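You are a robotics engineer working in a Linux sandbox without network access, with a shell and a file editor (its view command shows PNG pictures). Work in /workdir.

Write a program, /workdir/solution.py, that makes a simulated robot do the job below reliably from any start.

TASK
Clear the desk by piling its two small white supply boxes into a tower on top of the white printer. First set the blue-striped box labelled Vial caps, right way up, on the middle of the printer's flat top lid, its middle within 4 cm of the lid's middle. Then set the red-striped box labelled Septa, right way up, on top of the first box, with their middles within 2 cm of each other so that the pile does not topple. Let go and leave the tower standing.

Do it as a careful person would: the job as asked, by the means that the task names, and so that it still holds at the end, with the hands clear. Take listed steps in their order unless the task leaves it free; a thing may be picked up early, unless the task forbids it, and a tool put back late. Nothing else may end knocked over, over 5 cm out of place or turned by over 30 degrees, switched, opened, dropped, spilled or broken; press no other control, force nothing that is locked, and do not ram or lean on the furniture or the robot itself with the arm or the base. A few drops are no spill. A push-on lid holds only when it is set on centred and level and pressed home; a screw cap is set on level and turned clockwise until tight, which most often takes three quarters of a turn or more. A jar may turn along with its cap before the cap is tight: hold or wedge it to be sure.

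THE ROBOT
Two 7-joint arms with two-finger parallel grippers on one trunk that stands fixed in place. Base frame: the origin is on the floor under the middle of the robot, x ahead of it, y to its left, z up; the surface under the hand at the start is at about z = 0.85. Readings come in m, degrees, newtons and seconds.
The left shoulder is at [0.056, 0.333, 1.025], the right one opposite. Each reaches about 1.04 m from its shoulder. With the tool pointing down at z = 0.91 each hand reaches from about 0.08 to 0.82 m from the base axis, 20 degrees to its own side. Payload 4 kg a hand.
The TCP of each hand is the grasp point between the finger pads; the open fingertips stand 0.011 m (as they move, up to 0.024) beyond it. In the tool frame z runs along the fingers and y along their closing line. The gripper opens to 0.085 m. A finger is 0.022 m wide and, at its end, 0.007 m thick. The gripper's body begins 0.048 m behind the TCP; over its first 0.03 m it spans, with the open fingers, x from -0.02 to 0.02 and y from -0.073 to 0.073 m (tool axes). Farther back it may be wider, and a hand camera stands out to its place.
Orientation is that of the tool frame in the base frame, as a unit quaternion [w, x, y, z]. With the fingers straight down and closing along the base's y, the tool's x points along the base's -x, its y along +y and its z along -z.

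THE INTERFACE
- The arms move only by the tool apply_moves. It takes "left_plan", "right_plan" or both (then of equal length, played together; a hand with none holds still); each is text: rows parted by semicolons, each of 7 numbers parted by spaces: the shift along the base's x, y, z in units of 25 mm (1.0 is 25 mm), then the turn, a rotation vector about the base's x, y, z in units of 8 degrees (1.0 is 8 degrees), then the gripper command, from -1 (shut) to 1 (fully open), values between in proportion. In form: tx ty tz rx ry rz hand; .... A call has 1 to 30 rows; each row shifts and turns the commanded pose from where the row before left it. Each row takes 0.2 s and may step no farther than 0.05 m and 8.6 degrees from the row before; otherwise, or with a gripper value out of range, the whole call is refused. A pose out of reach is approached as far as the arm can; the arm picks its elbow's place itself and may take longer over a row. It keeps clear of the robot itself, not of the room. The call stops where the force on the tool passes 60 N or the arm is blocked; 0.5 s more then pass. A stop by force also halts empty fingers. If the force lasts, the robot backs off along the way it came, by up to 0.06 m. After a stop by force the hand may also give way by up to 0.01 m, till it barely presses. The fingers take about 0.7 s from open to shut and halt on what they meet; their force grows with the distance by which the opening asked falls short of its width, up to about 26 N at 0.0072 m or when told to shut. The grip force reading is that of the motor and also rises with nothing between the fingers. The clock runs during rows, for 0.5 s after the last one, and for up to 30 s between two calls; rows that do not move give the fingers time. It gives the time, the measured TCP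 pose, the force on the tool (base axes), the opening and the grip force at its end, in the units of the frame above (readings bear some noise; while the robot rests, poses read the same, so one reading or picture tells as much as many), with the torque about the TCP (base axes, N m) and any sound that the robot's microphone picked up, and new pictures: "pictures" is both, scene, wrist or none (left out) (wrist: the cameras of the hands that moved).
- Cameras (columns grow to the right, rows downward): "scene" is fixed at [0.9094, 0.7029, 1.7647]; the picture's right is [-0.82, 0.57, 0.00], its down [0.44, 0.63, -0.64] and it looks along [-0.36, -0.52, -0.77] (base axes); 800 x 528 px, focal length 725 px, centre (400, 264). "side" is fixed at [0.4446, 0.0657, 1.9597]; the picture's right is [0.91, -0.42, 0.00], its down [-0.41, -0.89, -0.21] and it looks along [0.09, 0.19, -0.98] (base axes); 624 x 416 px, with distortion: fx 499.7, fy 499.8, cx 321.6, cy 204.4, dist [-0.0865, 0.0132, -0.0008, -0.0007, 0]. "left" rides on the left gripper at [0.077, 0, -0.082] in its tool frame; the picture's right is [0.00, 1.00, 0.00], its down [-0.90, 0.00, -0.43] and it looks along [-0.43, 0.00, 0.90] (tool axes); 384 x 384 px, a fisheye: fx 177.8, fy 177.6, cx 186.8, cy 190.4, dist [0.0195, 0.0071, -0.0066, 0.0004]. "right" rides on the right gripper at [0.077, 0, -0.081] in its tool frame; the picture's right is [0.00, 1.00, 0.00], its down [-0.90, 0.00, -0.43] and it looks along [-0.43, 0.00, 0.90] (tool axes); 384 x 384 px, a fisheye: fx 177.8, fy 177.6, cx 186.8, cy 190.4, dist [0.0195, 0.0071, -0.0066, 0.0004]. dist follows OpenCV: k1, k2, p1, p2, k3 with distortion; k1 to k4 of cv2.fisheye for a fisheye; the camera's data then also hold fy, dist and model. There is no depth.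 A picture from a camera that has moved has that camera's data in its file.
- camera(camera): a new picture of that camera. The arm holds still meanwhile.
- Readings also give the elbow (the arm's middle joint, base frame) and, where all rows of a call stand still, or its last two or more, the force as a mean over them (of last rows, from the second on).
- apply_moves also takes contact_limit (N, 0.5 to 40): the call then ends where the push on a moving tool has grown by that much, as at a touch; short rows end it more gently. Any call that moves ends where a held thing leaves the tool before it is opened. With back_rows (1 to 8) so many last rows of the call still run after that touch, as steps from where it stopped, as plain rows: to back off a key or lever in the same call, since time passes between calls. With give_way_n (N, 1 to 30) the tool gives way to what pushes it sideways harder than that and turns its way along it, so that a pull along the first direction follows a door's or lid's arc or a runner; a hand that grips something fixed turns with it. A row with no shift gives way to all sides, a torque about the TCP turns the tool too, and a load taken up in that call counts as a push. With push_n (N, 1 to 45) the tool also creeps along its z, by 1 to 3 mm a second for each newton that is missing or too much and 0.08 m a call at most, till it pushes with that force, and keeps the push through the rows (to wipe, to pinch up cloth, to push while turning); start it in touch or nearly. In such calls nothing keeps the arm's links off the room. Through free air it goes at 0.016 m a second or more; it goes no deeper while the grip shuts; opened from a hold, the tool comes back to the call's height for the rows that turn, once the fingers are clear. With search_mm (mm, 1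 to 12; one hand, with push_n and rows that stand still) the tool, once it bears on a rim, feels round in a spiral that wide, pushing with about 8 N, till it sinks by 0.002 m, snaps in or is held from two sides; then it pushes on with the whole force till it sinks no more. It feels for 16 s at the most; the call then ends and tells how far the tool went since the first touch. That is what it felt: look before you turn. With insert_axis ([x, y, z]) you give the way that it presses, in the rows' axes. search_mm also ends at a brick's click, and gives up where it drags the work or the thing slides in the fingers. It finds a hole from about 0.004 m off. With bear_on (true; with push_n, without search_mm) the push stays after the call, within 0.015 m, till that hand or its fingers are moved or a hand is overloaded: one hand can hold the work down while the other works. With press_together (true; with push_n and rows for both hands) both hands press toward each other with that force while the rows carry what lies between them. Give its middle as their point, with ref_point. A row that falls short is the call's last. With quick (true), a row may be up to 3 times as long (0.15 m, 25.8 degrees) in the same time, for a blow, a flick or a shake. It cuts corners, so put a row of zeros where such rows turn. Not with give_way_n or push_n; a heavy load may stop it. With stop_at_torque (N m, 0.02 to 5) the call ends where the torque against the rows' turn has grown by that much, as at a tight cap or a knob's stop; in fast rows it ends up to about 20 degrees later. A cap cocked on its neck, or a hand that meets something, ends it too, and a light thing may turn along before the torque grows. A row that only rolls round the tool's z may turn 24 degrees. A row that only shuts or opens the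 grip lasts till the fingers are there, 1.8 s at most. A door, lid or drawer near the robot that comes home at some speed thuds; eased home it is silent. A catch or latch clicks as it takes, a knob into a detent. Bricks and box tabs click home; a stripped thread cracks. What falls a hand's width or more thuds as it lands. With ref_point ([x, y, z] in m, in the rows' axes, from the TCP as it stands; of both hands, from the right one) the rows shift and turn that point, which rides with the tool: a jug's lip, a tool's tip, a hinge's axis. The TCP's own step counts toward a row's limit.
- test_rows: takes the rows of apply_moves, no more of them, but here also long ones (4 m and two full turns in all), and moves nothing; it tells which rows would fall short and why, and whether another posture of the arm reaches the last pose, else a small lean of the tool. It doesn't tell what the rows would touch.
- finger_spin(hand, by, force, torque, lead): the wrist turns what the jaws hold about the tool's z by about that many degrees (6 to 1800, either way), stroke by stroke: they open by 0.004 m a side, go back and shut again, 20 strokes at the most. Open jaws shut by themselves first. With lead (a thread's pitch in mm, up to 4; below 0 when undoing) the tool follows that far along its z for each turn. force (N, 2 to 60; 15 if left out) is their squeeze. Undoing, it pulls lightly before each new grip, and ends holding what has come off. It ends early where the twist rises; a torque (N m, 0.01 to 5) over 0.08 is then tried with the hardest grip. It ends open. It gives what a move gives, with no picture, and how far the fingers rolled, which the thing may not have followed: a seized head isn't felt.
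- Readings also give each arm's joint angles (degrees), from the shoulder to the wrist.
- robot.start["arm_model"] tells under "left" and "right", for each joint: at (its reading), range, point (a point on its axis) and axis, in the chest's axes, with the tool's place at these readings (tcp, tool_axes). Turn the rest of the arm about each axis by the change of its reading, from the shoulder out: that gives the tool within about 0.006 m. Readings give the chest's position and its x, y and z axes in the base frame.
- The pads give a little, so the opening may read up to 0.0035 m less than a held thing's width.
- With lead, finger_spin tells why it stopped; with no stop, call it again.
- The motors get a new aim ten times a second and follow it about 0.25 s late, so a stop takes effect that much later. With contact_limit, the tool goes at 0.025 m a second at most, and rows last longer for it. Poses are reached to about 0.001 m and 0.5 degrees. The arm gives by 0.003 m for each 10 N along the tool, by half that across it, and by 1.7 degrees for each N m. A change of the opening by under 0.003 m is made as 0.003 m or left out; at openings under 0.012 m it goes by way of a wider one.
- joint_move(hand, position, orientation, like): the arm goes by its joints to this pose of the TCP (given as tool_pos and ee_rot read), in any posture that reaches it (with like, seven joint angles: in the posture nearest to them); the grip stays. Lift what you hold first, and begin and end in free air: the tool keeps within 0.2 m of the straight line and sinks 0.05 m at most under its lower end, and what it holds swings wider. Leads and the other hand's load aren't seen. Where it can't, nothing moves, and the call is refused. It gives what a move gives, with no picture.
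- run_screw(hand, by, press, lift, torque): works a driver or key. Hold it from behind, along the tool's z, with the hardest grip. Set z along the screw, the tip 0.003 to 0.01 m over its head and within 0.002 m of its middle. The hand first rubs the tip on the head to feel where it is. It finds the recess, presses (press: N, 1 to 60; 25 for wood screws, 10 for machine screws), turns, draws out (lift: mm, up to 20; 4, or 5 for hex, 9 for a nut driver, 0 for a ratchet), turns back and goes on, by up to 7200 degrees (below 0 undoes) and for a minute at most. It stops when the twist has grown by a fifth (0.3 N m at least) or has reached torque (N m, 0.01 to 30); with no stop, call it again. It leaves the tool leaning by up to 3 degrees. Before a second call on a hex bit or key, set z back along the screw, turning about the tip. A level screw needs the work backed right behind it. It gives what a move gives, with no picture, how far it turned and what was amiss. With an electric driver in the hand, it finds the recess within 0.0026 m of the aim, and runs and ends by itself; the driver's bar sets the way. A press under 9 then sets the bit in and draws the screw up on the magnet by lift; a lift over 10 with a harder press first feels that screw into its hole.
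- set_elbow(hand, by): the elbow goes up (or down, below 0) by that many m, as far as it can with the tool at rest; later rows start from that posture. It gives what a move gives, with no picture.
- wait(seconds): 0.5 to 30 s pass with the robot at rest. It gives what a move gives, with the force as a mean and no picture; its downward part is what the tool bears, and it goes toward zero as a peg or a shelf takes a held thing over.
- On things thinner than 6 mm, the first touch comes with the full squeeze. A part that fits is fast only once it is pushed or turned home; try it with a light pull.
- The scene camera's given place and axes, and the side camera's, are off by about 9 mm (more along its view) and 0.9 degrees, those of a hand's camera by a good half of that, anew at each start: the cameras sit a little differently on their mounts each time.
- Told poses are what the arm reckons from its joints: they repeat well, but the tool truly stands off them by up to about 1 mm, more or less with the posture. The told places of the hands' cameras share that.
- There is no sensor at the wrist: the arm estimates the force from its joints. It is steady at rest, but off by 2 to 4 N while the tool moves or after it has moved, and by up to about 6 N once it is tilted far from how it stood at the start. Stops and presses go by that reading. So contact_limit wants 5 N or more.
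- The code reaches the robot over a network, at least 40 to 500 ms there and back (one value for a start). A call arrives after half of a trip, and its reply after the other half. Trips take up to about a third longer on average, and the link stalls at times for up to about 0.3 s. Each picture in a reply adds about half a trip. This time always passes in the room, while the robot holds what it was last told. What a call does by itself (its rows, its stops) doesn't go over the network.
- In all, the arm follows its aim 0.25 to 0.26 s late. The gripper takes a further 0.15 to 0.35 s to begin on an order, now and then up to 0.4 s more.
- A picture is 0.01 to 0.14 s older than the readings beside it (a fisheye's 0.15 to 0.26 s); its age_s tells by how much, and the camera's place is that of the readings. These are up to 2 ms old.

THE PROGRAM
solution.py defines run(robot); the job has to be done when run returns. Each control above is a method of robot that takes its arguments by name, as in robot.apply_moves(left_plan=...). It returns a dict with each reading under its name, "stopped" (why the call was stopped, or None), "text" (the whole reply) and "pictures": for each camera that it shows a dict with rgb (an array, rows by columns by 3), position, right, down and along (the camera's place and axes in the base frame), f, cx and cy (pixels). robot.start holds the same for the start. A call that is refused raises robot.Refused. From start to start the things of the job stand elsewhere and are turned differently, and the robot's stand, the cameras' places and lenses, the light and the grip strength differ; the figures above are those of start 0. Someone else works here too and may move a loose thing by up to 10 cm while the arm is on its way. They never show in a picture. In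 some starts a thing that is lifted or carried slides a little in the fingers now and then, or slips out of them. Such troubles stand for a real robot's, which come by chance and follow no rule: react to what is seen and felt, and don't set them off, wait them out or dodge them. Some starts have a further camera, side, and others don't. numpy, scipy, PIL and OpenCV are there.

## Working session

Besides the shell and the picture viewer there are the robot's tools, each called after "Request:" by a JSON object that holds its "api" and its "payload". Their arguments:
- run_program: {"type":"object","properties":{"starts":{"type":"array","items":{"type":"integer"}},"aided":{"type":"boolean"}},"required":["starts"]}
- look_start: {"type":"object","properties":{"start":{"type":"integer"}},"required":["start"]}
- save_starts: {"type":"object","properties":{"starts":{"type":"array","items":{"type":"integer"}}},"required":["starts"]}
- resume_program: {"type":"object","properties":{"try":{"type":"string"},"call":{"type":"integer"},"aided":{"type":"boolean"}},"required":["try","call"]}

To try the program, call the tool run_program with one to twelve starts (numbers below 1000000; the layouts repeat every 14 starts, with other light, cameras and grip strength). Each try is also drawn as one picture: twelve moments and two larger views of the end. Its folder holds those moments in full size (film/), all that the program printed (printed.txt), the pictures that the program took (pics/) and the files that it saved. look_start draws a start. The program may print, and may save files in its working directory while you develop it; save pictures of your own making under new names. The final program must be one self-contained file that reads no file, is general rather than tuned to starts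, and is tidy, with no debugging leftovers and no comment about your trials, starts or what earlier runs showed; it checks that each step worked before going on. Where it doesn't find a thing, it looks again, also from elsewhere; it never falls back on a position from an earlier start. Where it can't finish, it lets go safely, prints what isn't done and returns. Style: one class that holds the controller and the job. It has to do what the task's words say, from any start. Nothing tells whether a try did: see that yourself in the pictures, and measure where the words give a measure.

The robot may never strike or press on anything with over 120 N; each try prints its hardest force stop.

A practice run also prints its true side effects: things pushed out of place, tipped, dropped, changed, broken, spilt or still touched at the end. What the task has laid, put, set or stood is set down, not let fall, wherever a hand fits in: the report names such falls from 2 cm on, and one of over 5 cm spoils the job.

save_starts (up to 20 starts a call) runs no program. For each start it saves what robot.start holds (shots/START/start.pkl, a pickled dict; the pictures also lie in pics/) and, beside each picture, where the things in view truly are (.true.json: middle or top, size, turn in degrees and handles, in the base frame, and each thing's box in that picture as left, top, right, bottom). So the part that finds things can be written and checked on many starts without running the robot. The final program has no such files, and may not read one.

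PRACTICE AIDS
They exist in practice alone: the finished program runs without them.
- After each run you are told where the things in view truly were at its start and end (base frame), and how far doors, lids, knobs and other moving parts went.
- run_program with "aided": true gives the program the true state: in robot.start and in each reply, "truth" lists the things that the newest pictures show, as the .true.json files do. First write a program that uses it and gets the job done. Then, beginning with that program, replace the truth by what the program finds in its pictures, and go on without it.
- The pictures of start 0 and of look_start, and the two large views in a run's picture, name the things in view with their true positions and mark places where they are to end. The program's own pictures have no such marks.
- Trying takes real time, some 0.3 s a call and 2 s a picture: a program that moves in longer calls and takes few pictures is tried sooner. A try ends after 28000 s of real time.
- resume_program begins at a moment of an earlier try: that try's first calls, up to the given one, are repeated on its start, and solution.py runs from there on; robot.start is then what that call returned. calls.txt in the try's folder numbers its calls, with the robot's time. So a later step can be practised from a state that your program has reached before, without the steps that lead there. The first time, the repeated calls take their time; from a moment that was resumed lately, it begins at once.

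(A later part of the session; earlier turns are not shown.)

Request:
{"api": "run_program", "payload": {"starts": [5,2,4]}}

```text
start 5: the program ran to its end; ended at 417 s after 230 calls; force stops 0; side effects: none; picture: runs/009_start5/film.png
truly, at the start (base frame, m): vial cap box middle [0.482, 0.344, 0.875], turned -145.0 degrees; printer top top [0.905, 0.262, 1.028], turned -90.0 degrees; septa box middle [0.427, 0.197, 0.872], turned -180.0 degrees; tablet jar cap middle [0.71, -0.07, 0.917], turned -85.0 degrees; tablet jar middle [0.71, -0.07, 0.886], turned -85.0 degrees; printer test key middle [0.84, 0.119, 1.03], slid to -0.0 (shut 0.0, open 0.002); computer mouse middle [0.625, 0.537, 0.872], turned -85.0 degrees; printer power switch middle [0.779, 0.119, 0.914], turned to 36.0 degrees (shut 0.0, open 36.0); mouse mat middle [0.645, 0.52, 0.851], turned -92.0 degrees
truly, at the end (base frame, m): vial cap box middle [0.898, 0.264, 1.053], turned 176.0 degrees; printer top top [0.905, 0.262, 1.028], turned -90.0 degrees; septa box middle [0.906, 0.264, 1.1], turned -95.0 degrees; printer test key middle [0.84, 0.119, 1.03], slid to -0.0 (shut 0.0, open 0.002); printer lid middle [0.89, 0.262, 1.014], turned to -0.0 degrees (shut 0.0, open 100.0); paper stack middle [0.76, 0.262, 0.861], turned -90.0 degrees; printer power switch middle [0.779, 0.119, 0.914], turned to 35.9 degrees (shut 0.0, open 36.0); printer middle [0.798, 0.262, 0.939], turned -90.0 degrees; computer mouse middle [0.625, 0.537, 0.872], turned -85.0 degrees; mouse mat middle [0.645, 0.52, 0.851], turned -92.0 degrees; headspace vial middle [0.67, -0.338, 0.892], turned -90.0 degrees; crimp vial cap middle [0.67, -0.434, 0.926], turned -90.0 degrees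; counting dish middle [0.655, -0.25, 0.859], turned -90.0 degrees; headspace vial middle [0.67, -0.386, 0.892], turned -90.0 degrees
truly, parts that move: printer test key slides from 0 (shut) to 2 (open) mm: -0 at the start, -0 to -0 on the way, -0 at the end; printer power switch turns from 0 (shut) to 36 (open) degrees: 36 at the start, 35.9 to 36 on the way, 35.9 at the end; printer lid turns from 0 (shut) to 100 (open) degrees: -0 at the start, -0 to -0 on the way, -0 at the end; keyboard print key slides from 0 (shut) to 2 (open) mm: -0 at the start, -0 to -0 on the way, -0 at the end; keyboard stop key slides from 0 (shut) to 2 (open) mm: -0 at the start, -0 to -0 on the way, -0 at the end
Taking the Vial caps box to a handier place on the desk.
Setback: the Vial caps box is no longer where it was.
Taking the Vial caps box to the printer.
FAULT onto the tray's edge
Taking the Vial caps box to a handier place on the desk.
Setback: the Vial caps box is no longer in the fingers.
Taking the Vial caps box to a handier place on the desk.
Taking the Vial caps box to the printer.
FAULT off centre
Taking the Vial caps box to the printer.
Taking the Septa box to a handier place on the desk.
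Taking the Septa box to the printer.
Setback: the Septa box is no longer in the fingers.
Taking the Septa box to the printer.
FAULT doubt
Setback: the Vial caps box is no longer on the middle of the lid.
Setback: the arm fell short (None).
Taking the Septa box to the printer.
FAULT off centre
Taking the Septa box to the printer.
The tower stands on the printer.

start 2: the program ran to its end; ended at 365 s after 190 calls; force stops 0; side effects: none; picture: runs/009_start2/film.png
truly, at the start (base frame, m): vial cap box middle [0.299, 0.588, 0.875], turned 58.0 degrees; printer top top [0.805, 0.362, 1.028], turned -90.0 degrees; septa box middle [0.326, 0.283, 0.872], turned 158.0 degrees; tablet jar cap middle [0.61, 0.03, 0.917], turned -85.0 degrees; tablet jar middle [0.61, 0.03, 0.886], turned -85.0 degrees; bottle-top dispenser piston middle [0.77, -0.09, 1.143], slid to -0.0 (shut 0.0, open 0.02); counting dish middle [0.555, -0.15, 0.859], turned -90.0 degrees; printer test key middle [0.74, 0.219, 1.03], slid to -0.0 (shut 0.0, open 0.002); printer power switch middle [0.679, 0.219, 0.914], turned to 36.0 degrees (shut 0.0, open 36.0)
truly, at the end (base frame, m): vial cap box middle [0.799, 0.363, 1.053], turned 3.0 degrees; printer top top [0.805, 0.362, 1.028], turned -90.0 degrees; septa box middle [0.801, 0.364, 1.1], turned 3.0 degrees; printer test key middle [0.74, 0.219, 1.03], slid to -0.0 (shut 0.0, open 0.002); crimp vial cap middle [0.57, -0.334, 0.926], turned -90.0 degrees; printer lid middle [0.79, 0.362, 1.014], turned to -0.0 degrees (shut 0.0, open 100.0); headspace vial middle [0.57, -0.238, 0.892], turned -90.0 degrees; headspace vial middle [0.57, -0.286, 0.892], turned -90.0 degrees; printer power switch middle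 [0.679, 0.219, 0.914], turned to 35.9 degrees (shut 0.0, open 36.0); crimp vial middle [0.57, -0.334, 0.89], turned -90.0 degrees; paper stack middle [0.66, 0.362, 0.861], turned -90.0 degrees; headspace rack middle [0.57, -0.31, 0.867], turned -90.0 degrees; counting dish middle [0.555, -0.15, 0.859], turned -90.0 degrees; printer middle [0.698, 0.362, 0.939], turned -90.0 degrees; bottle-top dispenser piston middle [0.77, -0.09, 1.143], slid to -0.0 (shut 0.0, open 0.02); centrifuge tube middle [0.57, -0.506, 0.911], turned -90.0 degrees
truly, parts that move: bottle-top dispenser piston slides from 0 (shut) to 20 (open) mm: -0 at the start, -0 to -0 on the way, -0 at the end; printer test key slides from 0 (shut) to 2 (open) mm: -0 at the start, -0 to -0 on the way, -0 at the end; printer power switch turns from 0 (shut) to 36 (open) degrees: 36 at the start, 35.9 to 36 on the way, 35.9 at the end; printer lid turns from 0 (shut) to 100 (open) degrees: -0 at the start, -0 to -0 on the way, -0 at the end; keyboard print key slides from 0 (shut) to 2 (open) mm: -0 at the start, -0 to -0 on the way, -0 at the end; keyboard stop key slides from 0 (shut) to 2 (open) mm: -0 at the start, -0 to -0 on the way, -0 at the end; keyboard run key slides from 0 (shut) to 2 (open) mm: -0 at the start, -0 to -0 on the way, -0 at the end
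Taking the Vial caps box to the printer.
Setback: the Vial caps box is no longer where it was.
Taking the Vial caps box to a handier place on the desk.
Taking the Vial caps box to the printer.
FAULT onto the tray's edge
Taking the Vial caps box to a handier place on the desk.
Taking the Vial caps box to the printer.
FAULT off centre
Taking the Vial caps box to the printer.
Taking the Septa box to the printer.
FAULT doubt
Setback: the Vial caps box is no longer on the middle of the lid.
Setback: the arm fell short (None).
Taking the Septa box to the printer.
FAULT off centre
Taking the Septa box to the printer.
The tower stands on the printer.

start 4: the program ran to its end; ended at 484 s after 208 calls; force stops 0; side effects: none; picture: runs/009_start4/film.png
truly, at the start (base frame, m): vial cap box middle [0.543, 0.391, 0.875], turned -101.0 degrees; printer top top [0.955, 0.262, 1.028], turned -90.0 degrees; septa box middle [0.491, 0.202, 0.872], turned -83.0 degrees
truly, at the end (base frame, m): vial cap box middle [0.948, 0.26, 1.053], turned 176.0 degrees; printer top top [0.955, 0.262, 1.028], turned -90.0 degrees; septa box middle [0.947, 0.26, 1.1], turned 175.0 degrees; printer test key middle [0.89, 0.119, 1.03], slid to -0.0 (shut 0.0, open 0.002); printer lid middle [0.94, 0.262, 1.014], turned to -0.0 degrees (shut 0.0, open 100.0); printer power switch middle [0.829, 0.119, 0.914], turned to 35.9 degrees (shut 0.0, open 36.0); paper stack middle [0.81, 0.262, 0.861], turned -90.0 degrees; printer middle [0.848, 0.262, 0.939], turned -90.0 degrees; computer mouse middle [0.675, 0.537, 0.872], turned -85.0 degrees; mouse mat middle [0.695, 0.52, 0.851], turned -92.0 degrees
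truly, parts that move: printer test key slides from 0 (shut) to 2 (open) mm: -0 at the start, -0 to -0 on the way, -0 at the end; printer lid turns from 0 (shut) to 100 (open) degrees: -0 at the start, -0 to -0 on the way, -0 at the end; printer power switch turns from 0 (shut) to 36 (open) degrees: 36 at the start, 35.9 to 36 on the way, 35.9 at the end; instrument bench seventh top drawer slides from 0 (shut) to 380 (open) mm: 0 at the start, 0 to 0 on the way, 0 at the end; keyboard print key slides from 0 (shut) to 2 (open) mm: -0 at the start, -0 to -0 on the way, -0 at the end; keyboard stop key slides from 0 (shut) to 2 (open) mm: -0 at the start, -0 to -0 on the way, -0 at the end; instrument bench seventh medium drawer slides from 0 (shut) to 380 (open) mm: 0 at the start, 0 to 0 on the way, 0 at the end
Taking the Vial caps box to the printer.
FAULT onto the tray's edge
Taking the Vial caps box to a handier place on the desk.
Setback: the Vial caps box is no longer in the fingers.
Taking the Vial caps box to a handier place on the desk.
Taking the Vial caps box to the printer.
Setback: the Vial caps box is no longer in the fingers.
Taking the Vial caps box to the printer.
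FAULT off centre
Taking the Vial caps box to the printer.
Taking the Septa box to the printer.
Setback: the Septa box is no longer in the fingers.
Taking the Septa box to the printer.
FAULT doubt
Setback: the Vial caps box is no longer on the middle of the lid.
Setback: the arm fell short (None).
Taking the Septa box to the printer.
FAULT off centre
Taking the Septa box to the printer.
The tower stands on the printer.
```

```bash
cd /workdir && wc -l main.py && cat main.py | sed -n 1,420p
```

```text
777 main.py
"""Pile the Vial caps box and then the Septa box on the middle of the printer's lid, with the left arm.

A box is (x, y, z of the middle of its top, yaw). A stance of the hand is (x, y, z of the TCP, heading,
lean): the fingers close level, and lean from straight down toward the heading, the camera on top.
"""
import cv2
import numpy as np
from scipy.ndimage import map_coordinates
from scipy.optimize import least_squares
from scipy.spatial.transform import Rotation

UP = np.array([0.0, 0.0, 1.0])
DESK = 0.85
VIAL, SEPTA = "Vial caps", "Septa"
SIZE = {VIAL: np.array([0.09, 0.07, 0.05]), SEPTA: np.array([0.07, 0.07, 0.045])}
STRIPE_CHANNEL = {VIAL: 2, SEPTA: 0}

# The print on each box's top: text (none for a bar), left, top, right, bottom in mm, and darkness.
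PRINT = {
    VIAL: [("Rigidane", 44.75, 2, 78.75, 10.5, 0.5), ("", 0, 12, 90, 14, 0.65),
           ("Vial", 7.5, 15.5, 37, 28.5, 0.7), ("caps", 42.75, 18.75, 81, 32.25, 0.65),
           ("9 mm, 100", 7.75, 35.25, 57.5, 44.5, 0.5), ("", 7.5, 49.75, 55.75, 51.75, 0.25),
           ("", 7, 55.75, 43.75, 57.75, 0.25), ("", 7.5, 63, 23.5, 65, 0.22),
           ("", 64.75, 45.25, 84.25, 60, 0.45), ("", 66.25, 61.25, 82.5, 62.5, 0.4), ("", 0, 68.5, 90, 70, 0.8)],
    SEPTA: [("Rigidane", 32.5, 2.3, 63.25, 10.2, 0.5), ("", 0, 12, 70, 13.75, 0.7),
            ("Septa", 11.5, 15.5, 59.25, 32, 0.7), ("20 mm, 100", 6, 36.5, 45, 43.25, 0.45),
            ("", 5.75, 50, 43.25, 51.5, 0.25), ("", 5.25, 56.25, 34.25, 57.75, 0.25),
            ("", 5.75, 62.75, 19.25, 65, 0.2), ("", 50.25, 45.5, 65.25, 59.75, 0.4),
            ("", 52.25, 61.5, 64.25, 62.75, 0.3), ("", 0, 68.3, 70, 70, 0.65)],
}

# The printer's frame lies on the desk under the middle of its lid, x toward its back.
LID_HEIGHT = 0.178
# Bands along its outline, by height: x from, x to, |y| from, |y| to, white inside (1) or desk outside (-1).
OUTLINE = {
    0.0: [(-0.108, -0.088, 0.125, 0.16, 1), (-0.128, -0.108, 0.125, 0.16, -1)],
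    0.025: [(-0.296, -0.276, 0.03, 0.107, 1), (-0.316, -0.296, 0.03, 0.107, -1),
            (-0.27, -0.12, 0.085, 0.105, 1), (-0.27, -0.12, 0.122, 0.142, -1)],
    LID_HEIGHT: [(-0.09, 0.03, 0.143, 0.163, 1), (-0.09, 0.03, 0.163, 0.183, -1)],
}
# Room that the arm keeps out of (x from, x to, y from, y to, height): the printer, its paper tray,
# the tray's handle, and what stands on the desk to either side.
KEEP_OUT = [(-0.125, 0.14, -0.17, 0.17, LID_HEIGHT), (-0.298, -0.1, -0.122, 0.122, 0.028),
            (-0.327, -0.29, -0.027, 0.027, 0.028), (-0.06, 0.5, 0.22, 1.2, 0.8),
            (-0.33, 0.0, 0.24, 1.2, 0.04), (-0.2, 0.5, -1.35, -0.35, 0.38)]
# Places on the desk before the tray where a box may be put down for a while.
SPOTS = [(-0.425, y) for y in (0.05, 0.15, -0.05, 0.22, -0.12)]

# Balls (x, y, z, radius in the tool frame) that enclose the open hand, its camera and the wrist.
HAND = np.array(
    [[x, side * y, z, r] for side in (-1, 1) for x, y, z, r in [
        (-0.006, 0.046, 0.006, 0.007), (0.006, 0.046, 0.006, 0.007), (0, 0.047, -0.014, 0.011),
        (0, 0.051, -0.036, 0.014), (0, 0.054, -0.062, 0.021), (0, 0.025, -0.072, 0.022),
        (0.06, 0.03, -0.16, 0.04)]]
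    + [[0.08, 0, -0.09, 0.035], [0, 0, -0.11, 0.044], [0, 0, -0.16, 0.055], [0, 0, -0.21, 0.065],
       [0, 0, -0.26, 0.075]])
OPEN = 0.085
HOVER = 0.08
IDLE_HAND = np.array([0.4, -0.25, 1.2])
DESK_VIEWS = np.array([[0.35, 0.37, 1.15, 0, 0.17], [0.45, 0.2, 1.15, -0.3, 0.17],
                       [0.4, 0.55, 1.15, 0.4, 0.17], [0.55, 0.35, 1.2, 0, 0.3], [0.33, 0.25, 1.1, -0.6, 0.1]])
PRINTER_VIEWS = np.array([[0.55, 0.32, 1.27, 0, 0.6], [0.5, 0.15, 1.27, -0.2, 0.6],
                          [0.48, 0.48, 1.27, 0.2, 0.6], [0.42, 0.32, 1.25, 0, 0.5]])


def wrap(angle):
    return (angle + np.pi) % (2 * np.pi) - np.pi


def turn(vector):
    return Rotation.from_rotvec(vector).as_matrix()


def ahead(heading):
    return np.array([np.cos(heading), np.sin(heading), 0.0])


def tool_axes(stance):
    level, lean = ahead(stance[3]), stance[4]
    x, z = np.cos(lean) * level + np.sin(lean) * UP, np.sin(lean) * level - np.cos(lean) * UP
    return np.stack([x, np.cross(z, x), z], 1)


def shifted(stance, up=0.0, on=0.0):
    return stance + np.r_[up * UP + on * ahead(stance[3]), 0, 0]


def along_with(stance, box, moved):
    """The stance that is to the moved box as this one is to the box."""
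    spin = wrap(moved[3] - box[3])
    return np.r_[moved[:3] + turn(spin * UP) @ (stance[:3] - box[:3]), stance[3] + spin, stance[4]]


def between(way, step, degrees):
    """The stances along a way, at most so far apart."""
    stances = []
    for a, b in zip(way, way[1:]):
        n = int(max(np.linalg.norm((b - a)[:3]) / step, np.linalg.norm((b - a)[3:]) / np.radians(degrees))) + 1
        stances += [a + (b - a) * i / n for i in range(1, n + 1)]
    return stances


def gap(points, solid):
    middle, axes, half = solid
    return np.linalg.norm(np.maximum(np.abs((points - middle) @ axes) - half, 0), axis=-1)


def blur(image, sigma):
    return cv2.GaussianBlur(image, (0, 0), sigma)


def grid(columns, rows, pitch):
    """Level points about the origin, laid out like a picture from above."""
    x, y = np.meshgrid(np.arange(columns) - (columns - 1) / 2, (rows - 1) / 2 - np.arange(rows))
    return np.stack([x, y, 0 * x], -1) * pitch


def sample(image, at):
    return map_coordinates(image, [at[..., 1], at[..., 0]], order=1, output=float)


def ink(image):
    """How much darker each pixel is than the paper around it."""
    paper = cv2.morphologyEx(image, cv2.MORPH_CLOSE, cv2.getStructuringElement(cv2.MORPH_ELLIPSE, (9, 9)))
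    return ((paper - image) / (paper + 60)).astype(np.float32)


def draw_label(name):
    """The box's top as a grey picture, one pixel to the mm."""
    length, width = np.round(SIZE[name][:2] * 1000).astype(int)
    sheet = np.ones((4 * width, 4 * length))
    for text, *edges, darkness in PRINT[name]:
        mark = np.ones((1, 1))
        if text:
            mark = cv2.putText(np.zeros((120, 700), np.uint8), text, (20, 80), cv2.FONT_HERSHEY_SIMPLEX,
                               2.5, 255, 9, cv2.LINE_AA)
            x, y, w, h = cv2.boundingRect(mark)
            mark = mark[y:y + h, x:x + w] / 255
        x0, y0, x1, y1 = (round(4 * edge) for edge in edges)
        sheet[y0:y1, x0:x1] *= 1 - darkness * cv2.resize(mark, (x1 - x0, y1 - y0), interpolation=cv2.INTER_AREA)
    return cv2.resize(sheet, (length, width), interpolation=cv2.INTER_AREA)


def camera_pose(picture, mount):
    """The camera's axes and place, corrected by the shift and turn of its mount."""
    axes = np.array([picture["right"], picture["down"], picture["along"]]).T
    return axes @ turn(mount[3:]), picture["position"] + axes @ mount[:3]


def pixels(picture, mount, points):
    axes, place = camera_pose(picture, mount)
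    x, y, z = np.moveaxis((points - place) @ axes, -1, 0)
    r = np.hypot(x, y) + 1e-12
    angle = np.arctan2(r, z)
    scale = angle * np.polyval([*picture["dist"][::-1], 1], np.minimum(angle, 1.4) ** 2) / r
    return np.stack([picture["cx"] + picture["f"] * x * scale, picture["cy"] + picture["fy"] * y * scale], -1)


def in_view(picture, at):
    """Which pixels lie in the fisheye's circle and above the gripper's palm."""
    x, y = (at[..., 0] - picture["cx"]) / picture["f"], (at[..., 1] - picture["cy"]) / picture["f"]
    return (np.hypot(x, y) < 1.1) & (y < 0.52) & (at.min(-1) > 0) & (at[..., 0] < picture["rgb"].shape[1] - 1)


class TowerJob:
    """The controller and the job. A step that does not work out raises RuntimeError, and is planned anew."""

    def __init__(self, robot):
        self.robot, self.now = robot, robot.start
        arm = robot.start["arm_model"]["left"]
        chest, origin = np.array(robot.start["chest axes"]).T, np.array(robot.start["chest position"])
        self.home, self.limits = np.radians(arm["at"]), np.radians(arm["range"])
        self.joint_points = np.array(arm["point"]) @ chest.T + origin
        self.joint_axes = np.array(arm["axis"]) @ chest.T
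        self.joint_axes /= np.linalg.norm(self.joint_axes, axis=1, keepdims=True)
        self.home_tcp, self.home_axes = chest @ arm["tcp"] + origin, chest @ np.array(arm["tool_axes"]).T
        self.shoulder = self.joint_points[1]
        self.labels = {name: draw_label(name) for name in SIZE}
        self.mount = np.zeros(6)
        self.tracks = []        # (name, box, sightings) for each place where a box was seen standing
        self.track_of = {}
        self.boxes, self.tilts = {}, {}
        self.printer = self.gate = None
        self.failed = []        # grasps that the fingers did not get to
        self.held = self.hold = None    # the name of the box in the hand; its top and axes in the tool frame
        self.opening, self.heading = OPEN, 0.0

    # Seeing

    def likely_labels(self, picture, name, middle, reach):
        """The three poses on the level plane about middle where the picture is most like the label."""
        n = int(reach / 0.001)
        points = middle + grid(n, n, 0.002)
        flat = blur(ink(sample(picture["rgb"][..., 1], pixels(picture, self.mount, points))), 0.8)
        label = cv2.resize(self.labels[name] * 200, None, fx=0.5, fy=0.5, interpolation=cv2.INTER_AREA)
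        label = blur(ink(label), 1.0)[2:-2, 2:-2]
        label = (label - label.mean()) / label.std() / label.size
        best, yaws = np.zeros((n, n)), np.zeros((n, n))
        for degrees in range(0, 90, 10):
            warp = cv2.getRotationMatrix2D(((n - 1) / 2, (n - 1) / 2), -degrees, 1)
            turned = cv2.warpAffine(flat, warp, (n, n))
            for quarter in range(4):
                kernel = np.ascontiguousarray(np.rot90(label, quarter))
                spread = cv2.blur(turned ** 2, kernel.shape[::-1]) - cv2.blur(turned, kernel.shape[::-1]) ** 2
                score = cv2.filter2D(turned, -1, kernel) / np.sqrt(np.abs(spread) + 0.02 ** 2)
                score = cv2.warpAffine(score, warp, (n, n), flags=cv2.INTER_LINEAR | cv2.WARP_INVERSE_MAP)
                yaws[score > best] = np.radians(degrees + 90 * quarter)
                best = np.maximum(best, score)
        for _ in range(3):
            peak = np.unravel_index(best.argmax(), best.shape)
            yield points[peak], turn(yaws[peak] * UP)
            best[np.linalg.norm(points - points[peak], axis=2) < 0.02] = 0

    def fit_label(self, picture, name, top, axes):
        """The label's exact pose near this one, or None if its print and stripe are not there."""
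        label = self.labels[name]
        points = grid(*label.shape[::-1], 0.001)
        margin = 1000 * (SIZE[name][:2] / 2 - np.abs(points[..., :2])).min(2)
        grain = 1000 * np.linalg.norm(top - picture["position"]) / picture["f"]
        green = picture["rgb"][..., 1] + 10.0

        def pose(x):
            return top + x[:3] / 1000, turn(x[3:] / 50) @ axes

        def seen_at(x):
            middle, frame = pose(x)
            return pixels(picture, self.mount, middle + points @ frame.T)

        def pattern(image):
            detail = blur(image * weight, soft) / blur(weight, soft)
            light = blur(image * weight, 6) / blur(weight, 6) + 1e-6
            detail = ((detail / light - 1) * weight).ravel()
            return detail / (np.linalg.norm(detail) + 1e-9)

        x = np.zeros(6)
        for soft, stiffness in ((3.0, 0.03), (1.5, 0.01), (0.7, 0.003)):
            shown = in_view(picture, seen_at(x))
            if shown.mean() < 0.5:
                return None
            weight = np.clip((margin - grain) / (1 + soft), 0, 1) * shown + 1e-6
            wanted = pattern(blur(label, 0.7 * grain))
            fit = least_squares(lambda x: np.r_[pattern(sample(green, seen_at(x))) - wanted, stiffness * x[3:5]],
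                                x, method="lm", max_nfev=100, xtol=1e-3, ftol=1e-3)
            x = fit.x
        colours = np.array([sample(picture["rgb"][..., channel], seen_at(x)) for channel in range(3)])
        stripe = colours[:, 12:14].mean((1, 2)) / (colours[:, 30:].mean((1, 2)) + 1)
        channel = STRIPE_CHANNEL[name]
        likeness = 1 - np.sum(fit.fun[:-2] ** 2) / 2
        return pose(x) if likeness > 0.74 and stripe[channel] > stripe[2 - channel] else None

    def guesses(self, picture, name):
        """Poses to try for the label: where it was, then likely ones on the desk, the lid and the first box."""
        height = SIZE[name][2]
        if name == self.held:
            tcp, axes = self.pose()
            yield tcp + axes @ self.hold[0], axes @ self.hold[1]
            yield from self.likely_labels(picture, name, tcp + axes @ self.hold[0], 0.09)
            return
        if name in self.boxes:
            yield self.boxes[name][:3], turn(self.boxes[name][3] * UP)
        yield from self.likely_labels(picture, name, np.r_[picture["position"][:2], DESK + height], 0.45)
        if self.printer is not None:
            yield from self.likely_labels(picture, name, self.on_printer(-0.2, 0, 0.025 + height), 0.2)
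            for under in [0, SIZE[VIAL][2]] if name == SEPTA else [0]:
                yield from self.likely_labels(picture, name, self.on_printer(0, 0, LID_HEIGHT + under + height), 0.22)

    def sight(self, picture, name):
        for guess in self.guesses(picture, name):
            found = self.fit_label(picture, name, *guess)
            if found and (name == self.held or found[1][2, 2] > 0.85 and found[0][2] > DESK):
                return found
        return None

    def corners(self, name, top, axes):
        return top + 0.4 * np.array([[1, 1, 0], [1, -1, 0], [-1, -1, 0], [-1, 1, 0]]) * SIZE[name] @ axes.T

    def note(self, picture, name, top, axes):
        """Keep the sighting of a standing box for calibrate; a box that has moved begins a new track."""
        distance = np.linalg.norm(top - picture["position"])
        track = self.track_of.pop(name, None)
        if axes[2, 2] < np.cos(np.radians(8)):
            return
        if track is None or np.linalg.norm(top - track[1][:3]) > 0.07 * distance:
            track = name, np.r_[top, np.arctan2(axes[1, 0], axes[0, 0])], []
            self.tracks.append(track)
        blur_px = np.hypot(0.3, 0.0006 * picture["f"] / distance)
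        track[2].append((picture, pixels(picture, self.mount, self.corners(name, top, axes)), blur_px))
        self.track_of[name] = track

    def calibrate(self):
        """Fit the camera's mount so that all views of each standing box agree."""
        tracks = self.tracks[:6]

        def errors(x):
            parts = [x[:6] / [0.004, 0.004, 0.006, 0.007, 0.007, 0.007]]
            for (name, _, sightings), box in zip(tracks, x[6:].reshape(-1, 4)):
                corners = self.corners(name, box[:3], turn(box[3] * UP))
                misses = [(pixels(picture, x[:6], corners) - at).ravel() / px for picture, at, px in sightings]
                misses.append(np.array([box[2] - SIZE[name][2] - DESK]) / 0.002)
                parts += [miss / (1 + np.mean(miss ** 2) / 4) ** 0.4 for miss in misses]
            return np.concatenate(parts)

        x = least_squares(errors, np.concatenate([self.mount] + [t[1] for t in tracks]), x_scale=0.01, max_nfev=30).x
        self.mount = x[:6]
        for track, box in zip(tracks, x[6:].reshape(-1, 4)):
            track[1][:] = box

    def look(self, *names, picture=None):
        """Take a picture, update the named boxes from it, and tell which of them it shows."""
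        picture = picture or self.robot.camera(camera="left")["pictures"]["left"]
        found = {name: pose for name in names if (pose := self.sight(picture, name))}
        old_axes, old_place = camera_pose(picture, self.mount)
        for name, pose in found.items():
            if name != self.held:
                self.note(picture, name, *pose)
        self.calibrate()
        new_axes, place = camera_pose(picture, self.mount)
        for name, (top, axes) in found.items():
            ray, axes = new_axes @ old_axes.T @ (top - old_place), new_axes @ old_axes.T @ axes
            to_desk = (DESK + SIZE[name][2] - place[2]) / ray[2]
            if np.linalg.norm(ray) > 0.25 and abs(to_desk - 1) < 0.03:
                ray = ray * to_desk
            self.tilts[name] = np.degrees(np.arccos(min(axes[2, 2], 1)))
            # The fingers take a box that stands askew below its top, so its place counts from there.
            askew = 0.016 * (UP - axes[:, 2]) * (self.tilts[name] > 8)
            self.boxes[name] = np.r_[place + ray + askew, np.arctan2(axes[1, 0], axes[0, 0])]
            if name == self.held:
                tcp, tool = self.pose()
                self.hold = tool.T @ (place + ray - tcp), tool.T @ axes
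        return found.keys()

    def find(self, name):
        """Look for the box, from here and then from one place after another."""
        for view in [None, DESK_VIEWS[0], shifted(self.gate, 0.1, 0.05), *DESK_VIEWS[1:], shifted(self.gate, 0, -0.08)]:
            if view is not None:
                self.take_posture(view)
            if name in self.look(*SIZE):
                return
        raise LookupError(f"the {name} box is not to be seen standing right way up")

    def match_printer(self):
        """The place and yaw where the printer's outline fits a new picture best, or None."""
        picture = self.robot.camera(camera="left")["pictures"]["left"]
        ground = grid(351, 351, 0.004) + np.r_[picture["position"][:2] + [0.2, 0], DESK]
        white = picture["rgb"].min(2)
        white = np.minimum(white / max(np.percentile(white, 97), 1), 1)
        levels = {}
        for height in OUTLINE:
            at = pixels(picture, self.mount, ground + height * UP)
            levels[height] = np.where(in_view(picture, at), sample(white, at), 0.5).astype(np.float32)
        best, found = 0.4, None
        for yaw in np.radians(np.arange(-40, 41, 2)):
            x, y, _ = np.moveaxis(grid(181, 181, 0.004) @ turn(yaw * UP), -1, 0)
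            contrast = area = 0
            for height, bands in OUTLINE.items():
                kernel = sum(sign * ((x0 < x) & (x < x1) & (y0 < abs(y)) & (abs(y) < y1))
                             for x0, x1, y0, y1, sign in bands).astype(np.float32)
                contrast = contrast + cv2.filter2D(levels[height], -1, kernel)
                area += np.abs(kernel).sum() / 2
            peak = np.unravel_index(contrast.argmax(), contrast.shape)
            if contrast[peak] / area > best:
                best, found = contrast[peak] / area, np.r_[ground[peak], yaw]
        return found

    def find_printer(self):
        """Locate the printer from afar and confirm it from straight before it."""
        for view in PRINTER_VIEWS:
            self.take_posture(view)
            first = self.match_printer()
            if first is None:
                continue
            self.take_posture(np.r_[first[:3] - 0.29 * ahead(first[3]) + 0.42 * UP, first[3], view[4]])
            second = self.match_printer()
            if second is not None and np.linalg.norm(second[:3] - first[:3]) < 0.02:
                self.printer = second
                self.gate = self.stance_before_lid()
                return
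        raise LookupError("the printer is not to be seen")

    # Planning

    def on_printer(self, x, y, z):
        return self.printer[:3] + turn(self.printer[3] * UP) @ [x, y, z]

    def stance_before_lid(self):
        """The stance from which all ways start: facing the lid, and leaning enough to reach its middle."""
        above = self.on_printer(0, 0, LID_HEIGHT + 0.12)
        x, y, z = above - self.shoulder
        leans = np.radians(np.arange(35, 66))
        wrist = np.hypot(np.hypot(x, y) - 0.023 - 0.31 * np.sin(leans), z + 0.31 * np.cos(leans))
        lean = leans[min(np.sum(wrist > 0.7), len(leans) - 1)]
        return shifted(np.r_[above, np.arctan2(y, x), lean], on=-0.245)

    def forward(self, q):
        """For many postures at once: the TCP, the tool's axes, and each joint's point and axis."""
        frame, shift = np.tile(np.eye(3), (len(q), 1, 1)), np.zeros((len(q), 3))
        points, axes = [], []
        for point, axis, angle in zip(self.joint_points, self.joint_axes, (q - self.home).T):
            points.append(frame @ point + shift)
            axes.append(frame @ axis)
            frame = frame @ turn(angle[:, None] * axis)
            shift = points[-1] - frame @ point
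        return frame @ self.home_tcp + shift, frame @ self.home_axes, np.stack(points, 1), np.stack(axes, 1)

    def solve(self, q, stance, rounds):
        """The postures nearest to these that take the stance, and which of them do reach it."""
        for _ in range(rounds):
            tcp, frame, points, axes = self.forward(q)
            twist = Rotation.from_matrix(tool_axes(stance) @ frame.transpose(0, 2, 1)).as_rotvec()
            error = np.hstack([stance[:3] - tcp, twist])
            rates = np.concatenate([np.cross(axes, tcp[:, None] - points), axes], 2)
            step = rates @ np.linalg.solve(rates.transpose(0, 2, 1) @ rates + 2e-5 * np.eye(6), error[..., None])
            q = q + step[..., 0] / np.maximum(1, np.abs(step).max(1) / 0.35)
        return q, np.abs(error).max(1) < 0.002

    def postures(self, stance):
        """Postures for the stance, the elbow swung from one side to the other and the wrist's roll mid-range."""
        swings = np.arange(-60, 61, 15.0)[:, None]
        q, reached = self.solve(np.radians([0, 30, 0, 70, 0, 30, 0] + swings * [-0.8, 0, -1, 0, 0.5, 0, 0]), stance, 25)
        if not reached.any():
```

```bash
cd /workdir && ls runs && cat dev_tail.py && cat dev_fault.py
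```

```text
002_start4
003_start0
003_start1
003_start4
004_start0
004_start1
005_start1
005_start4
006_start0
006_start2
006_start3
006_start5
006_start6
006_start7
006_start8
006_start9
007_start0
007_start1
007_start8
008_start10
008_start11
008_start12
008_start13
008_start2
008_start3
008_start4
008_start5
008_start6
008_start7
008_start9
009_start2
009_start4
009_start5


_look, _plan, _print = TowerJob.look, TowerJob.plan, print
np.set_printoptions(suppress=True, linewidth=200, precision=3)
_log = open("dev.txt", "w")
def note(*a):
    _print(*a, file=_log, flush=True)
def print(*a):
    note(*a); _print(*a)
def look(self, *names, picture=None):
    seen = _look(self, *names, picture=picture)
    h = self.here()
    note(f"  t={self.now['clock']:.0f} at {h[:3]} {np.degrees(h[3:]).round()} w={self.now['left_width']} f={self.now['left_grasp_force']}",
          *[f"| {n[:4]}{'*' if n == self.held else ''} {self.boxes[n][:3]} {np.degrees(self.boxes[n][3]):.0f} t{self.tilts[n]:.0f}" if n in seen else f"| {n[:4]} -" for n in names], (self.now['stopped'] or '')[:18])
    return seen
def plan(self, name, boxes, spot=None):
    out = _plan(self, name, boxes, spot)
    note("  plan", name, spot, round(float(out[0]), 2), out[2])
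    return out
TowerJob.look, TowerJob.plan = look, plan
def run(robot):
    job = TowerJob(robot)
    try:
        job.run()
    finally:
        note("printer", job.printer, "mount", job.mount * 1000)


_set_down, _seated, _pile = TowerJob.set_down, TowerJob.seated, TowerJob.pile
faults = {"tray": 1, VIAL: 1, SEPTA: 1, "doubt": 1}
def pile(self, name):
    if faults["tray"]:
        faults["tray"] = 0; print("FAULT onto the tray's edge")
        self.go(self.gate, step=0.025); self.look(name)
        h = self.gate[3] + 0.6
        self.go(shifted(self.resting(self.on_printer(-0.285, 0.125, 0.085), h, self.gate[4]), 0.06))
        self.lower(); return
    _pile(self, name)
def set_down(self, top, heading, lean):
    if top[2] > 1 and faults.get(self.held):
        faults[self.held] = 0; print("FAULT off centre")
        top = top + ([0.01, 0.04, 0] if self.held == VIAL else [-0.012, 0.014, 0])
    _set_down(self, top, heading, lean)
def seated(self, name):
    if self.held == SEPTA and faults["doubt"]:
        faults["doubt"] = 0; print("FAULT doubt"); return False
    return _seated(self, name)
TowerJob.set_down, TowerJob.seated, TowerJob.pile = set_down, seated, pile
```

```bash
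cd /workdir && sed -n 420,777p main.py
```

```text
        if not reached.any():
            raise RuntimeError("a stance is out of reach")
        return q[reached]

    def solids(self, boxes):
        """What stands on the desk, each as its middle, axes and half size."""
        axes = turn(self.printer[3] * UP)
        fixed = [(self.on_printer((x0 + x1) / 2, (y0 + y1) / 2, z / 2), axes, np.array([x1 - x0, y1 - y0, z]) / 2)
                 for x0, x1, y0, y1, z in KEEP_OUT]
        return fixed + [(box[:3] - SIZE[name][2] / 2 * UP, turn(box[3] * UP), SIZE[name] / 2)
                        for name, box in boxes.items()]

    def rate(self, q, way, boxes):
        """A mark for following the way from each posture, by joint room, smoothness and clearance; below 0 is unfit."""
        track, reached = [q], np.ones(len(q), bool)
        for stance in between(way, 0.03, 7):
            q, there = self.solve(q, stance, 3)
            track.append(q)
            reached &= there
        track = np.array(track)
        room = np.degrees(np.minimum(track - self.limits[:, 0], self.limits[:, 1] - track).min((0, 2)))
        jerk = np.degrees(np.abs(np.diff(track, axis=0)).max((0, 2)))
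        tcp, frame, points, _ = self.forward(track.reshape(-1, 7))
        share = np.linspace(0, 1, 5)[:, None]
        links = [points[:, a, None] * (1 - share) + points[:, b, None] * share for a, b in ((2, 3), (3, 5))]
        balls = np.concatenate([tcp[:, None] + HAND[:, :3] @ frame.transpose(0, 2, 1), *links], 1)
        trunk = 1.2 * UP, np.eye(3), np.array([0.05, 0.05, 0.6])
        gaps = [balls[..., 2] - DESK] + [gap(balls, solid) for solid in [trunk, *self.solids(boxes)]]
        gaps = (np.min(gaps, 0) - np.r_[HAND[:, 3], np.full(10, 0.085)]).min(1)
        clear, elbow = (values.reshape(len(track), -1).min(0) for values in (gaps, points[:, 3, 2]))
        marks = np.min([(room - 7) / 15, (28 - jerk) / 10, (clear - 0.002) / 0.008, (elbow - 1.05) / 0.2], 0)
        return np.where(reached, marks, -9)

    def grasps(self, name, box, lean, depth):
        """The stances that close across the box's width, that far under its top, with the palm clear of its edge."""
        length, width, _ = SIZE[name]
        back = max(0.0, length / 2 - (0.029 - depth * np.cos(lean)) / np.sin(lean))
        step = np.pi / 2 if length == width else np.pi
        return [shifted(np.r_[box[:3], heading, lean], -depth, -back)
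                for heading in box[3] % step + step * np.arange(-3, 3) if abs(heading) < np.radians(200)]

    def way(self, box, grasp, spot):
        """From over the box down to it and on to the gate, by way of a spot on the desk if one is given."""
        stops = [grasp] if spot is None else [grasp, along_with(grasp, box, spot)]
        return [shifted(stop, up) for stop in stops for up in (HOVER, 0, HOVER)] + [self.gate]

    def plan(self, name, boxes, spot=None):
        """The best mark, posture at the gate and grasp for taking the box to the lid, or to a spot on the desk."""
        box, others = boxes[name], {other: boxes[other] for other in boxes if other != name}
        starts, best = self.postures(self.gate), (-9, None, None)
        onward = self.rate(starts, [self.gate, shifted(self.gate, on=0.225)], {}) + 0.3
        for lean, depth in [(self.gate[4], 0.016)] if spot is None else [(0.3, 0.016), (0.2, 0.005)]:
            for grasp in self.grasps(name, box, lean, depth):
                marks = np.minimum(self.rate(starts, [self.gate, *self.way(box, grasp, spot)], others), onward)
                failures = sum(np.all(np.abs(grasp - tried) < [0.01, 0.01, 0.006, 0.2, 0.05]) for tried in self.failed)
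                if failures:
                    marks = np.minimum(marks, 0.1 - 0.05 * failures)
                if marks.max() > best[0]:
                    best = marks.max(), starts[marks.argmax()], grasp
            if best[0] > 0.2:
                break
        return best

    def free_spots(self, name, first=()):
        """Places on the desk with room for the box at any yaw, as the middle of its top."""
        solids = self.solids({other: box for other, box in self.boxes.items() if other != name})
        places = [np.r_[place[:2], DESK] for place in [*first, *(self.on_printer(x, y, 0) for x, y in SPOTS)]]
        return [place + SIZE[name][2] * UP for place in places
                if min(gap(place, solid) for solid in solids) > np.linalg.norm(SIZE[name][:2]) / 2 + 0.01]

    def shifts(self, name):
        """Moves on the desk that may bring the box within the hand's reach: (mark afterwards, box to move, spot)."""
        box = self.boxes[name]
        for place in self.free_spots(name, [box]):
            x, y, _ = place - self.shoulder
            for across in np.radians([90, 115, 65]):
                spot = np.r_[place, box[3] + wrap(2 * (np.arctan2(y, x) + across - box[3])) / 2]
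                yield self.plan(name, {**self.boxes, name: spot})[0], name, spot
        for other, neighbour in self.boxes.items():
            if other != name and neighbour[2] < DESK + LID_HEIGHT and np.linalg.norm((neighbour - box)[:2]) < 0.15:
                for place in self.free_spots(other):
                    if np.linalg.norm(place[:2] - box[:2]) > 0.16:
                        yield 0.3, other, np.r_[place, neighbour[3]]

    def choose(self, name):
        """The next move toward getting the box on the lid: box to move, spot (None for the lid), posture, grasp."""
        mark, posture, grasp = self.plan(name, self.boxes)
        best = name, None, posture, grasp
        if mark < 0.2:
            for later, mover, spot in self.shifts(name):
                if later > mark:
                    now, posture, grasp = self.plan(mover, self.boxes, spot)
                    if min(now, later) > mark:
                        mark, best = min(now, later), (mover, spot, posture, grasp)
                if mark > 0.4:
                    break
        if mark < -0.2:
            raise RuntimeError(f"the hand has no way to the {name} box")
        return best

    # Moving

    def pose(self):
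        w, x, y, z = self.now["left_ee_rot"]
        return np.array(self.now["left_tool_pos"]), Rotation.from_quat([x, y, z, w]).as_matrix()

    def here(self):
        tcp, axes = self.pose()
        heading = self.heading + wrap(np.arctan2(axes[0, 1], -axes[1, 1]) - self.heading)
        return np.r_[tcp, heading, np.arctan2(axes[2, 0], -axes[2, 2])]

    def move(self, *way, step=0.03, **guard):
        """Go through the stances in straight lines; tell whether the hand got to the end unstopped."""
        stances = between([self.here(), *way], step, 6)
        for first in range(0, len(stances), 30):
            (tcp, axes), rows = self.pose(), []
            for stance in stances[first:first + 30]:
                twist = Rotation.from_matrix(tool_axes(stance) @ axes.T).as_rotvec(degrees=True)
                rows.append(self.row((stance[:3] - tcp) / 0.025, twist / 8, self.opening))
                tcp, axes = stance[:3], tool_axes(stance)
            self.now = self.robot.apply_moves(left_plan=";".join(rows), **guard)
            self.heading = stances[first:first + 30][len(rows) // 2][3]
            self.heading = self.here()[3]
            if self.now["stopped"]:
                return False
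        return True

    def row(self, shift, twist, opening):
        return " ".join(f"{value:.4f}" for value in [*shift, *twist, 2 * opening / OPEN - 1])

    def go(self, *way, step=0.03):
        """Move through free air, and check that the hand arrived with what it holds."""
        arrived = self.move(*way, step=step)
        self.check_hold()
        if not arrived or np.linalg.norm((self.here() - way[-1])[:3]) > 0.01:
            raise RuntimeError(f"the arm fell short ({self.now['stopped']})")

    def take_posture(self, stance, posture=None):
        if posture is None:
            postures = self.postures(stance)
            posture = postures[len(postures) // 2]
        x, y, z, w = Rotation.from_matrix(tool_axes(stance)).as_quat().tolist()
        self.now = self.robot.joint_move(hand="left", position=stance[:3].tolist(), orientation=[w, x, y, z],
                                         like=np.degrees(posture).tolist())
        self.heading = stance[3]
        if self.now["stopped"]:
            raise RuntimeError(f"the arm fell short ({self.now['stopped']})")

    def fingers(self, opening):
        self.opening = opening
        self.now = self.robot.apply_moves(left_plan=self.row([0, 0, 0], [0, 0, 0], opening))

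    def check_hold(self):
        if self.held and (self.now["left_width"] < self.opening + 0.002 or self.now["left_grasp_force"] < 6):
            name = self.held
            self.let_go()
            raise RuntimeError(f"the {name} box is no longer in the fingers")

    def let_go(self):
        """Open the hand; where the box stands afterwards has to be seen anew."""
        self.fingers(OPEN)
        self.boxes.pop(self.held, None)
        self.held = None

    def withdraw(self):
        """Take the empty hand up from the desk, or back from the lid; look at what it left, and go to the gate."""
        here = self.here()
        if np.linalg.norm(here[:2] - self.printer[:2]) < 0.16:
            self.move(shifted(here, 0.045, -0.04), step=0.01)
            self.go(shifted(self.gate, 0.06, 0.1))
        elif here[2] < DESK + 0.12:
            self.move(shifted(here, HOVER), step=0.015)
        self.look(*SIZE)
        self.go(self.gate)

    # The job

    def approach(self, name, grasp, spot):
        """Bring the open fingers round the box, looking on the way down and following it if it has moved."""
        heights, level, hidden = (HOVER, 0.045, 0.0), 0, 0
        for _ in range(10):
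            if level == 0:
                self.go(shifted(grasp, HOVER))
            free = level == 0 or self.move(shifted(grasp, heights[level]), step=0.005, contact_limit=10)
            box = self.boxes[name]
            seen = name in self.look(*(SIZE if level == 0 else [name]))
            if not seen and level == 0:
                del self.boxes[name]
                raise RuntimeError(f"the {name} box is no longer where it was")
            # A box that stays in its place, yet is twice not made out from close by, is hidden by the hand.
            aim = along_with(grasp, box, self.boxes[name])
            along, across, up = turn(-aim[3] * UP) @ (aim - grasp)[:3]
            in_place = abs(across) < 0.004 and np.hypot(along, up) < 0.008 and abs(aim[3] - grasp[3]) < 0.07
            hidden = (hidden + (not seen)) * in_place
            steady = free and in_place and (seen or hidden > 1)
            if steady and level == 2:
                return
            if not steady and level > 0:
                self.go(np.r_[self.here()[:2], grasp[2] + HOVER, grasp[3:]], step=0.015)
            grasp, level = aim, level + 1 if steady else 0
            way = [self.here(), *self.way(self.boxes[name], grasp, spot)]
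            others = {other: self.boxes[other] for other in self.boxes if other != name}
            if level < 2 and self.rate(np.radians([self.now["left_joint angles"]]), way, others)[0] < -0.3:
                break
        self.failed.append(grasp)
        raise RuntimeError(f"the fingers do not get round the {name} box from this side")

    def grip(self, name):
        """Close on the box firmly, but short of the full squeeze, which may crush it."""
        box, width = self.boxes[name], SIZE[name][1]
        self.fingers(width - 0.0065)
        if self.now["left_grasp_force"] < 15:
            self.fingers(width - 0.0095)
        tcp, axes = self.pose()
        self.held, self.hold = name, (axes.T @ (box[:3] - tcp), axes.T @ turn(box[3] * UP))
        self.track_of.pop(name, None)
        self.check_hold()

    def resting(self, top, heading, least_lean):
        """The stance that puts the held box level with the middle of its top there, as it now sits in the fingers."""
        offset, axes = self.hold
        stance = np.r_[top, heading, np.clip(np.arctan2(axes[0, 2], -axes[2, 2]), least_lean, np.radians(75))]
        stance[:3] -= tool_axes(stance) @ offset
        return stance

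    def set_down(self, top, heading, lean):
        """Bring the held box over its place, lower it till it bears, and let go."""
        name = self.held
        self.go(shifted(self.resting(top, heading, lean), 0.035), step=0.02)
        self.look(name)
        self.go(shifted(self.resting(top, heading, lean), 0.02), step=0.01)
        for _ in range(3):
            aim = shifted(self.resting(top, heading, lean), -0.017)
            self.move(np.r_[self.here()[:2], aim[2], self.here()[3:]], step=0.0015, contact_limit=5)
            self.check_hold()
            self.look(name)
            above = self.here()[2] - self.resting(top, heading, lean)[2]
            if above < 0.004:
                break
        if above < -0.01:
            raise RuntimeError(f"nothing bears the {name} box where it should stand")
        self.let_go()
        self.withdraw()

    def set_aside(self):
        """Put the held box on a free place of the desk."""
        name, here = self.held, self.here()
        if np.linalg.norm(here[:2] - self.printer[:2]) < 0.2:
            self.go(np.r_[here[:2], self.gate[2] + 0.01, here[3:]], self.gate)
        self.look(name)
        top, here = self.free_spots(name, [self.boxes[name]] if here[2] < DESK + 0.15 else [])[0], self.here()
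        self.go(shifted(self.resting(top, here[3], 0), HOVER), step=0.02)
        self.set_down(top, here[3], 0)

    def lower(self):
        """Put the held box on whatever is under it."""
        self.move(shifted(self.here(), DESK + 0.01 - self.here()[2]), step=0.004, contact_limit=6)
        self.let_go()
        self.withdraw()

    def seat(self, name):
        """Where the middle of the box's top belongs."""
        under = self.on_printer(0, 0, LID_HEIGHT) if name == VIAL else self.boxes[VIAL][:3]
        return under + SIZE[name][2] * UP

    def seated(self, name):
        if name not in self.boxes or VIAL not in self.boxes:
            return False
        miss = self.boxes[name][:3] - self.seat(name)
        slack = 0.025 if name == VIAL else 0.012
        return np.linalg.norm(miss[:2]) < slack and abs(miss[2]) < 0.015 and self.tilts[name] < 10

    def pile(self, name):
        """Carry the held box to the lid and set it in its place, the second only if the first is still in its own."""
        self.go(self.gate, step=0.025)
        if name == VIAL:
            self.look(VIAL)
        else:
            del self.boxes[VIAL]
            self.look(*SIZE)
            summit = self.on_printer(0, 0, LID_HEIGHT + SIZE[VIAL][2] + SIZE[SEPTA][2])
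            self.go(shifted(self.resting(summit, *self.gate[3:]), 0.04, -0.15), step=0.02)
            self.look(*SIZE)
            if not self.seated(VIAL):
                raise RuntimeError(f"the {VIAL} box is no longer on the middle of the lid")
        self.set_down(self.seat(name), *self.gate[3:])

    def advance(self, name):
        """Make one move toward seating the box."""
        mover, spot, posture, grasp = self.choose(name)
        print(f"Taking the {mover} box to", "the printer." if spot is None else "a handier place on the desk.")
        self.take_posture(self.gate, posture)
        self.approach(mover, grasp, spot)
        yaw, here = self.boxes[mover][3], self.here()
        self.grip(mover)
        self.go(shifted(here, HOVER), step=0.015)
        if spot is None:
            self.pile(mover)
        else:
            heading = here[3] + wrap(spot[3] - yaw)
            self.look(mover)
            self.go(shifted(self.resting(spot[:3], heading, here[4]), HOVER), step=0.015)
            self.set_down(spot[:3], heading, here[4])

    def next_box(self):
        """Which box is to be moved next, as things stand; None if the tower is built."""
        if VIAL not in self.boxes:
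            self.find(VIAL)
        if not self.seated(VIAL):
            return VIAL
        if SEPTA not in self.boxes:
            self.find(SEPTA)
            return self.next_box()
        return None if self.seated(SEPTA) else SEPTA

    def prepare(self):
        """Move the idle arm out of the way, survey the desk and locate the printer."""
        self.look(*SIZE, picture=self.robot.start["pictures"]["left"])
        shift = IDLE_HAND - self.now["right_tool_pos"]
        count = int(np.linalg.norm(shift) / 0.03) + 1
        self.now = self.robot.apply_moves(right_plan=";".join([self.row(shift / count / 0.025, [0, 0, 0], OPEN)] * count))
        self.take_posture(DESK_VIEWS[0])
        self.look(*SIZE)
        self.find_printer()

    def recover(self):
        """After a setback, put down what the hand still holds, if need be straight below, and go to the gate."""
        for way_out in (self.set_aside, self.lower, self.withdraw):
            try:
                return way_out() if self.held else self.withdraw()
            except (RuntimeError, self.robot.Refused) as setback:
                print(f"Setback: {setback}.")

    def run(self):
        for _ in range(16):
            try:
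                if self.gate is None:
                    self.prepare()
                name = self.next_box()
                if name is None:
                    self.move(shifted(self.gate, 0.05, -0.05))
                    print("The tower stands on the printer.")
                    return
                self.advance(name)
            except (RuntimeError, self.robot.Refused) as setback:
                print(f"Setback: {setback}.")
                if self.gate is not None:
                    self.recover()
            except LookupError as loss:
                print(f"Giving up: {loss}.")
                break
        for name in SIZE:
            if self.gate is None or not self.seated(name):
                print(f"Not done: the {name} box is not in its place.")


def run(robot):
    TowerJob(robot).run()
```

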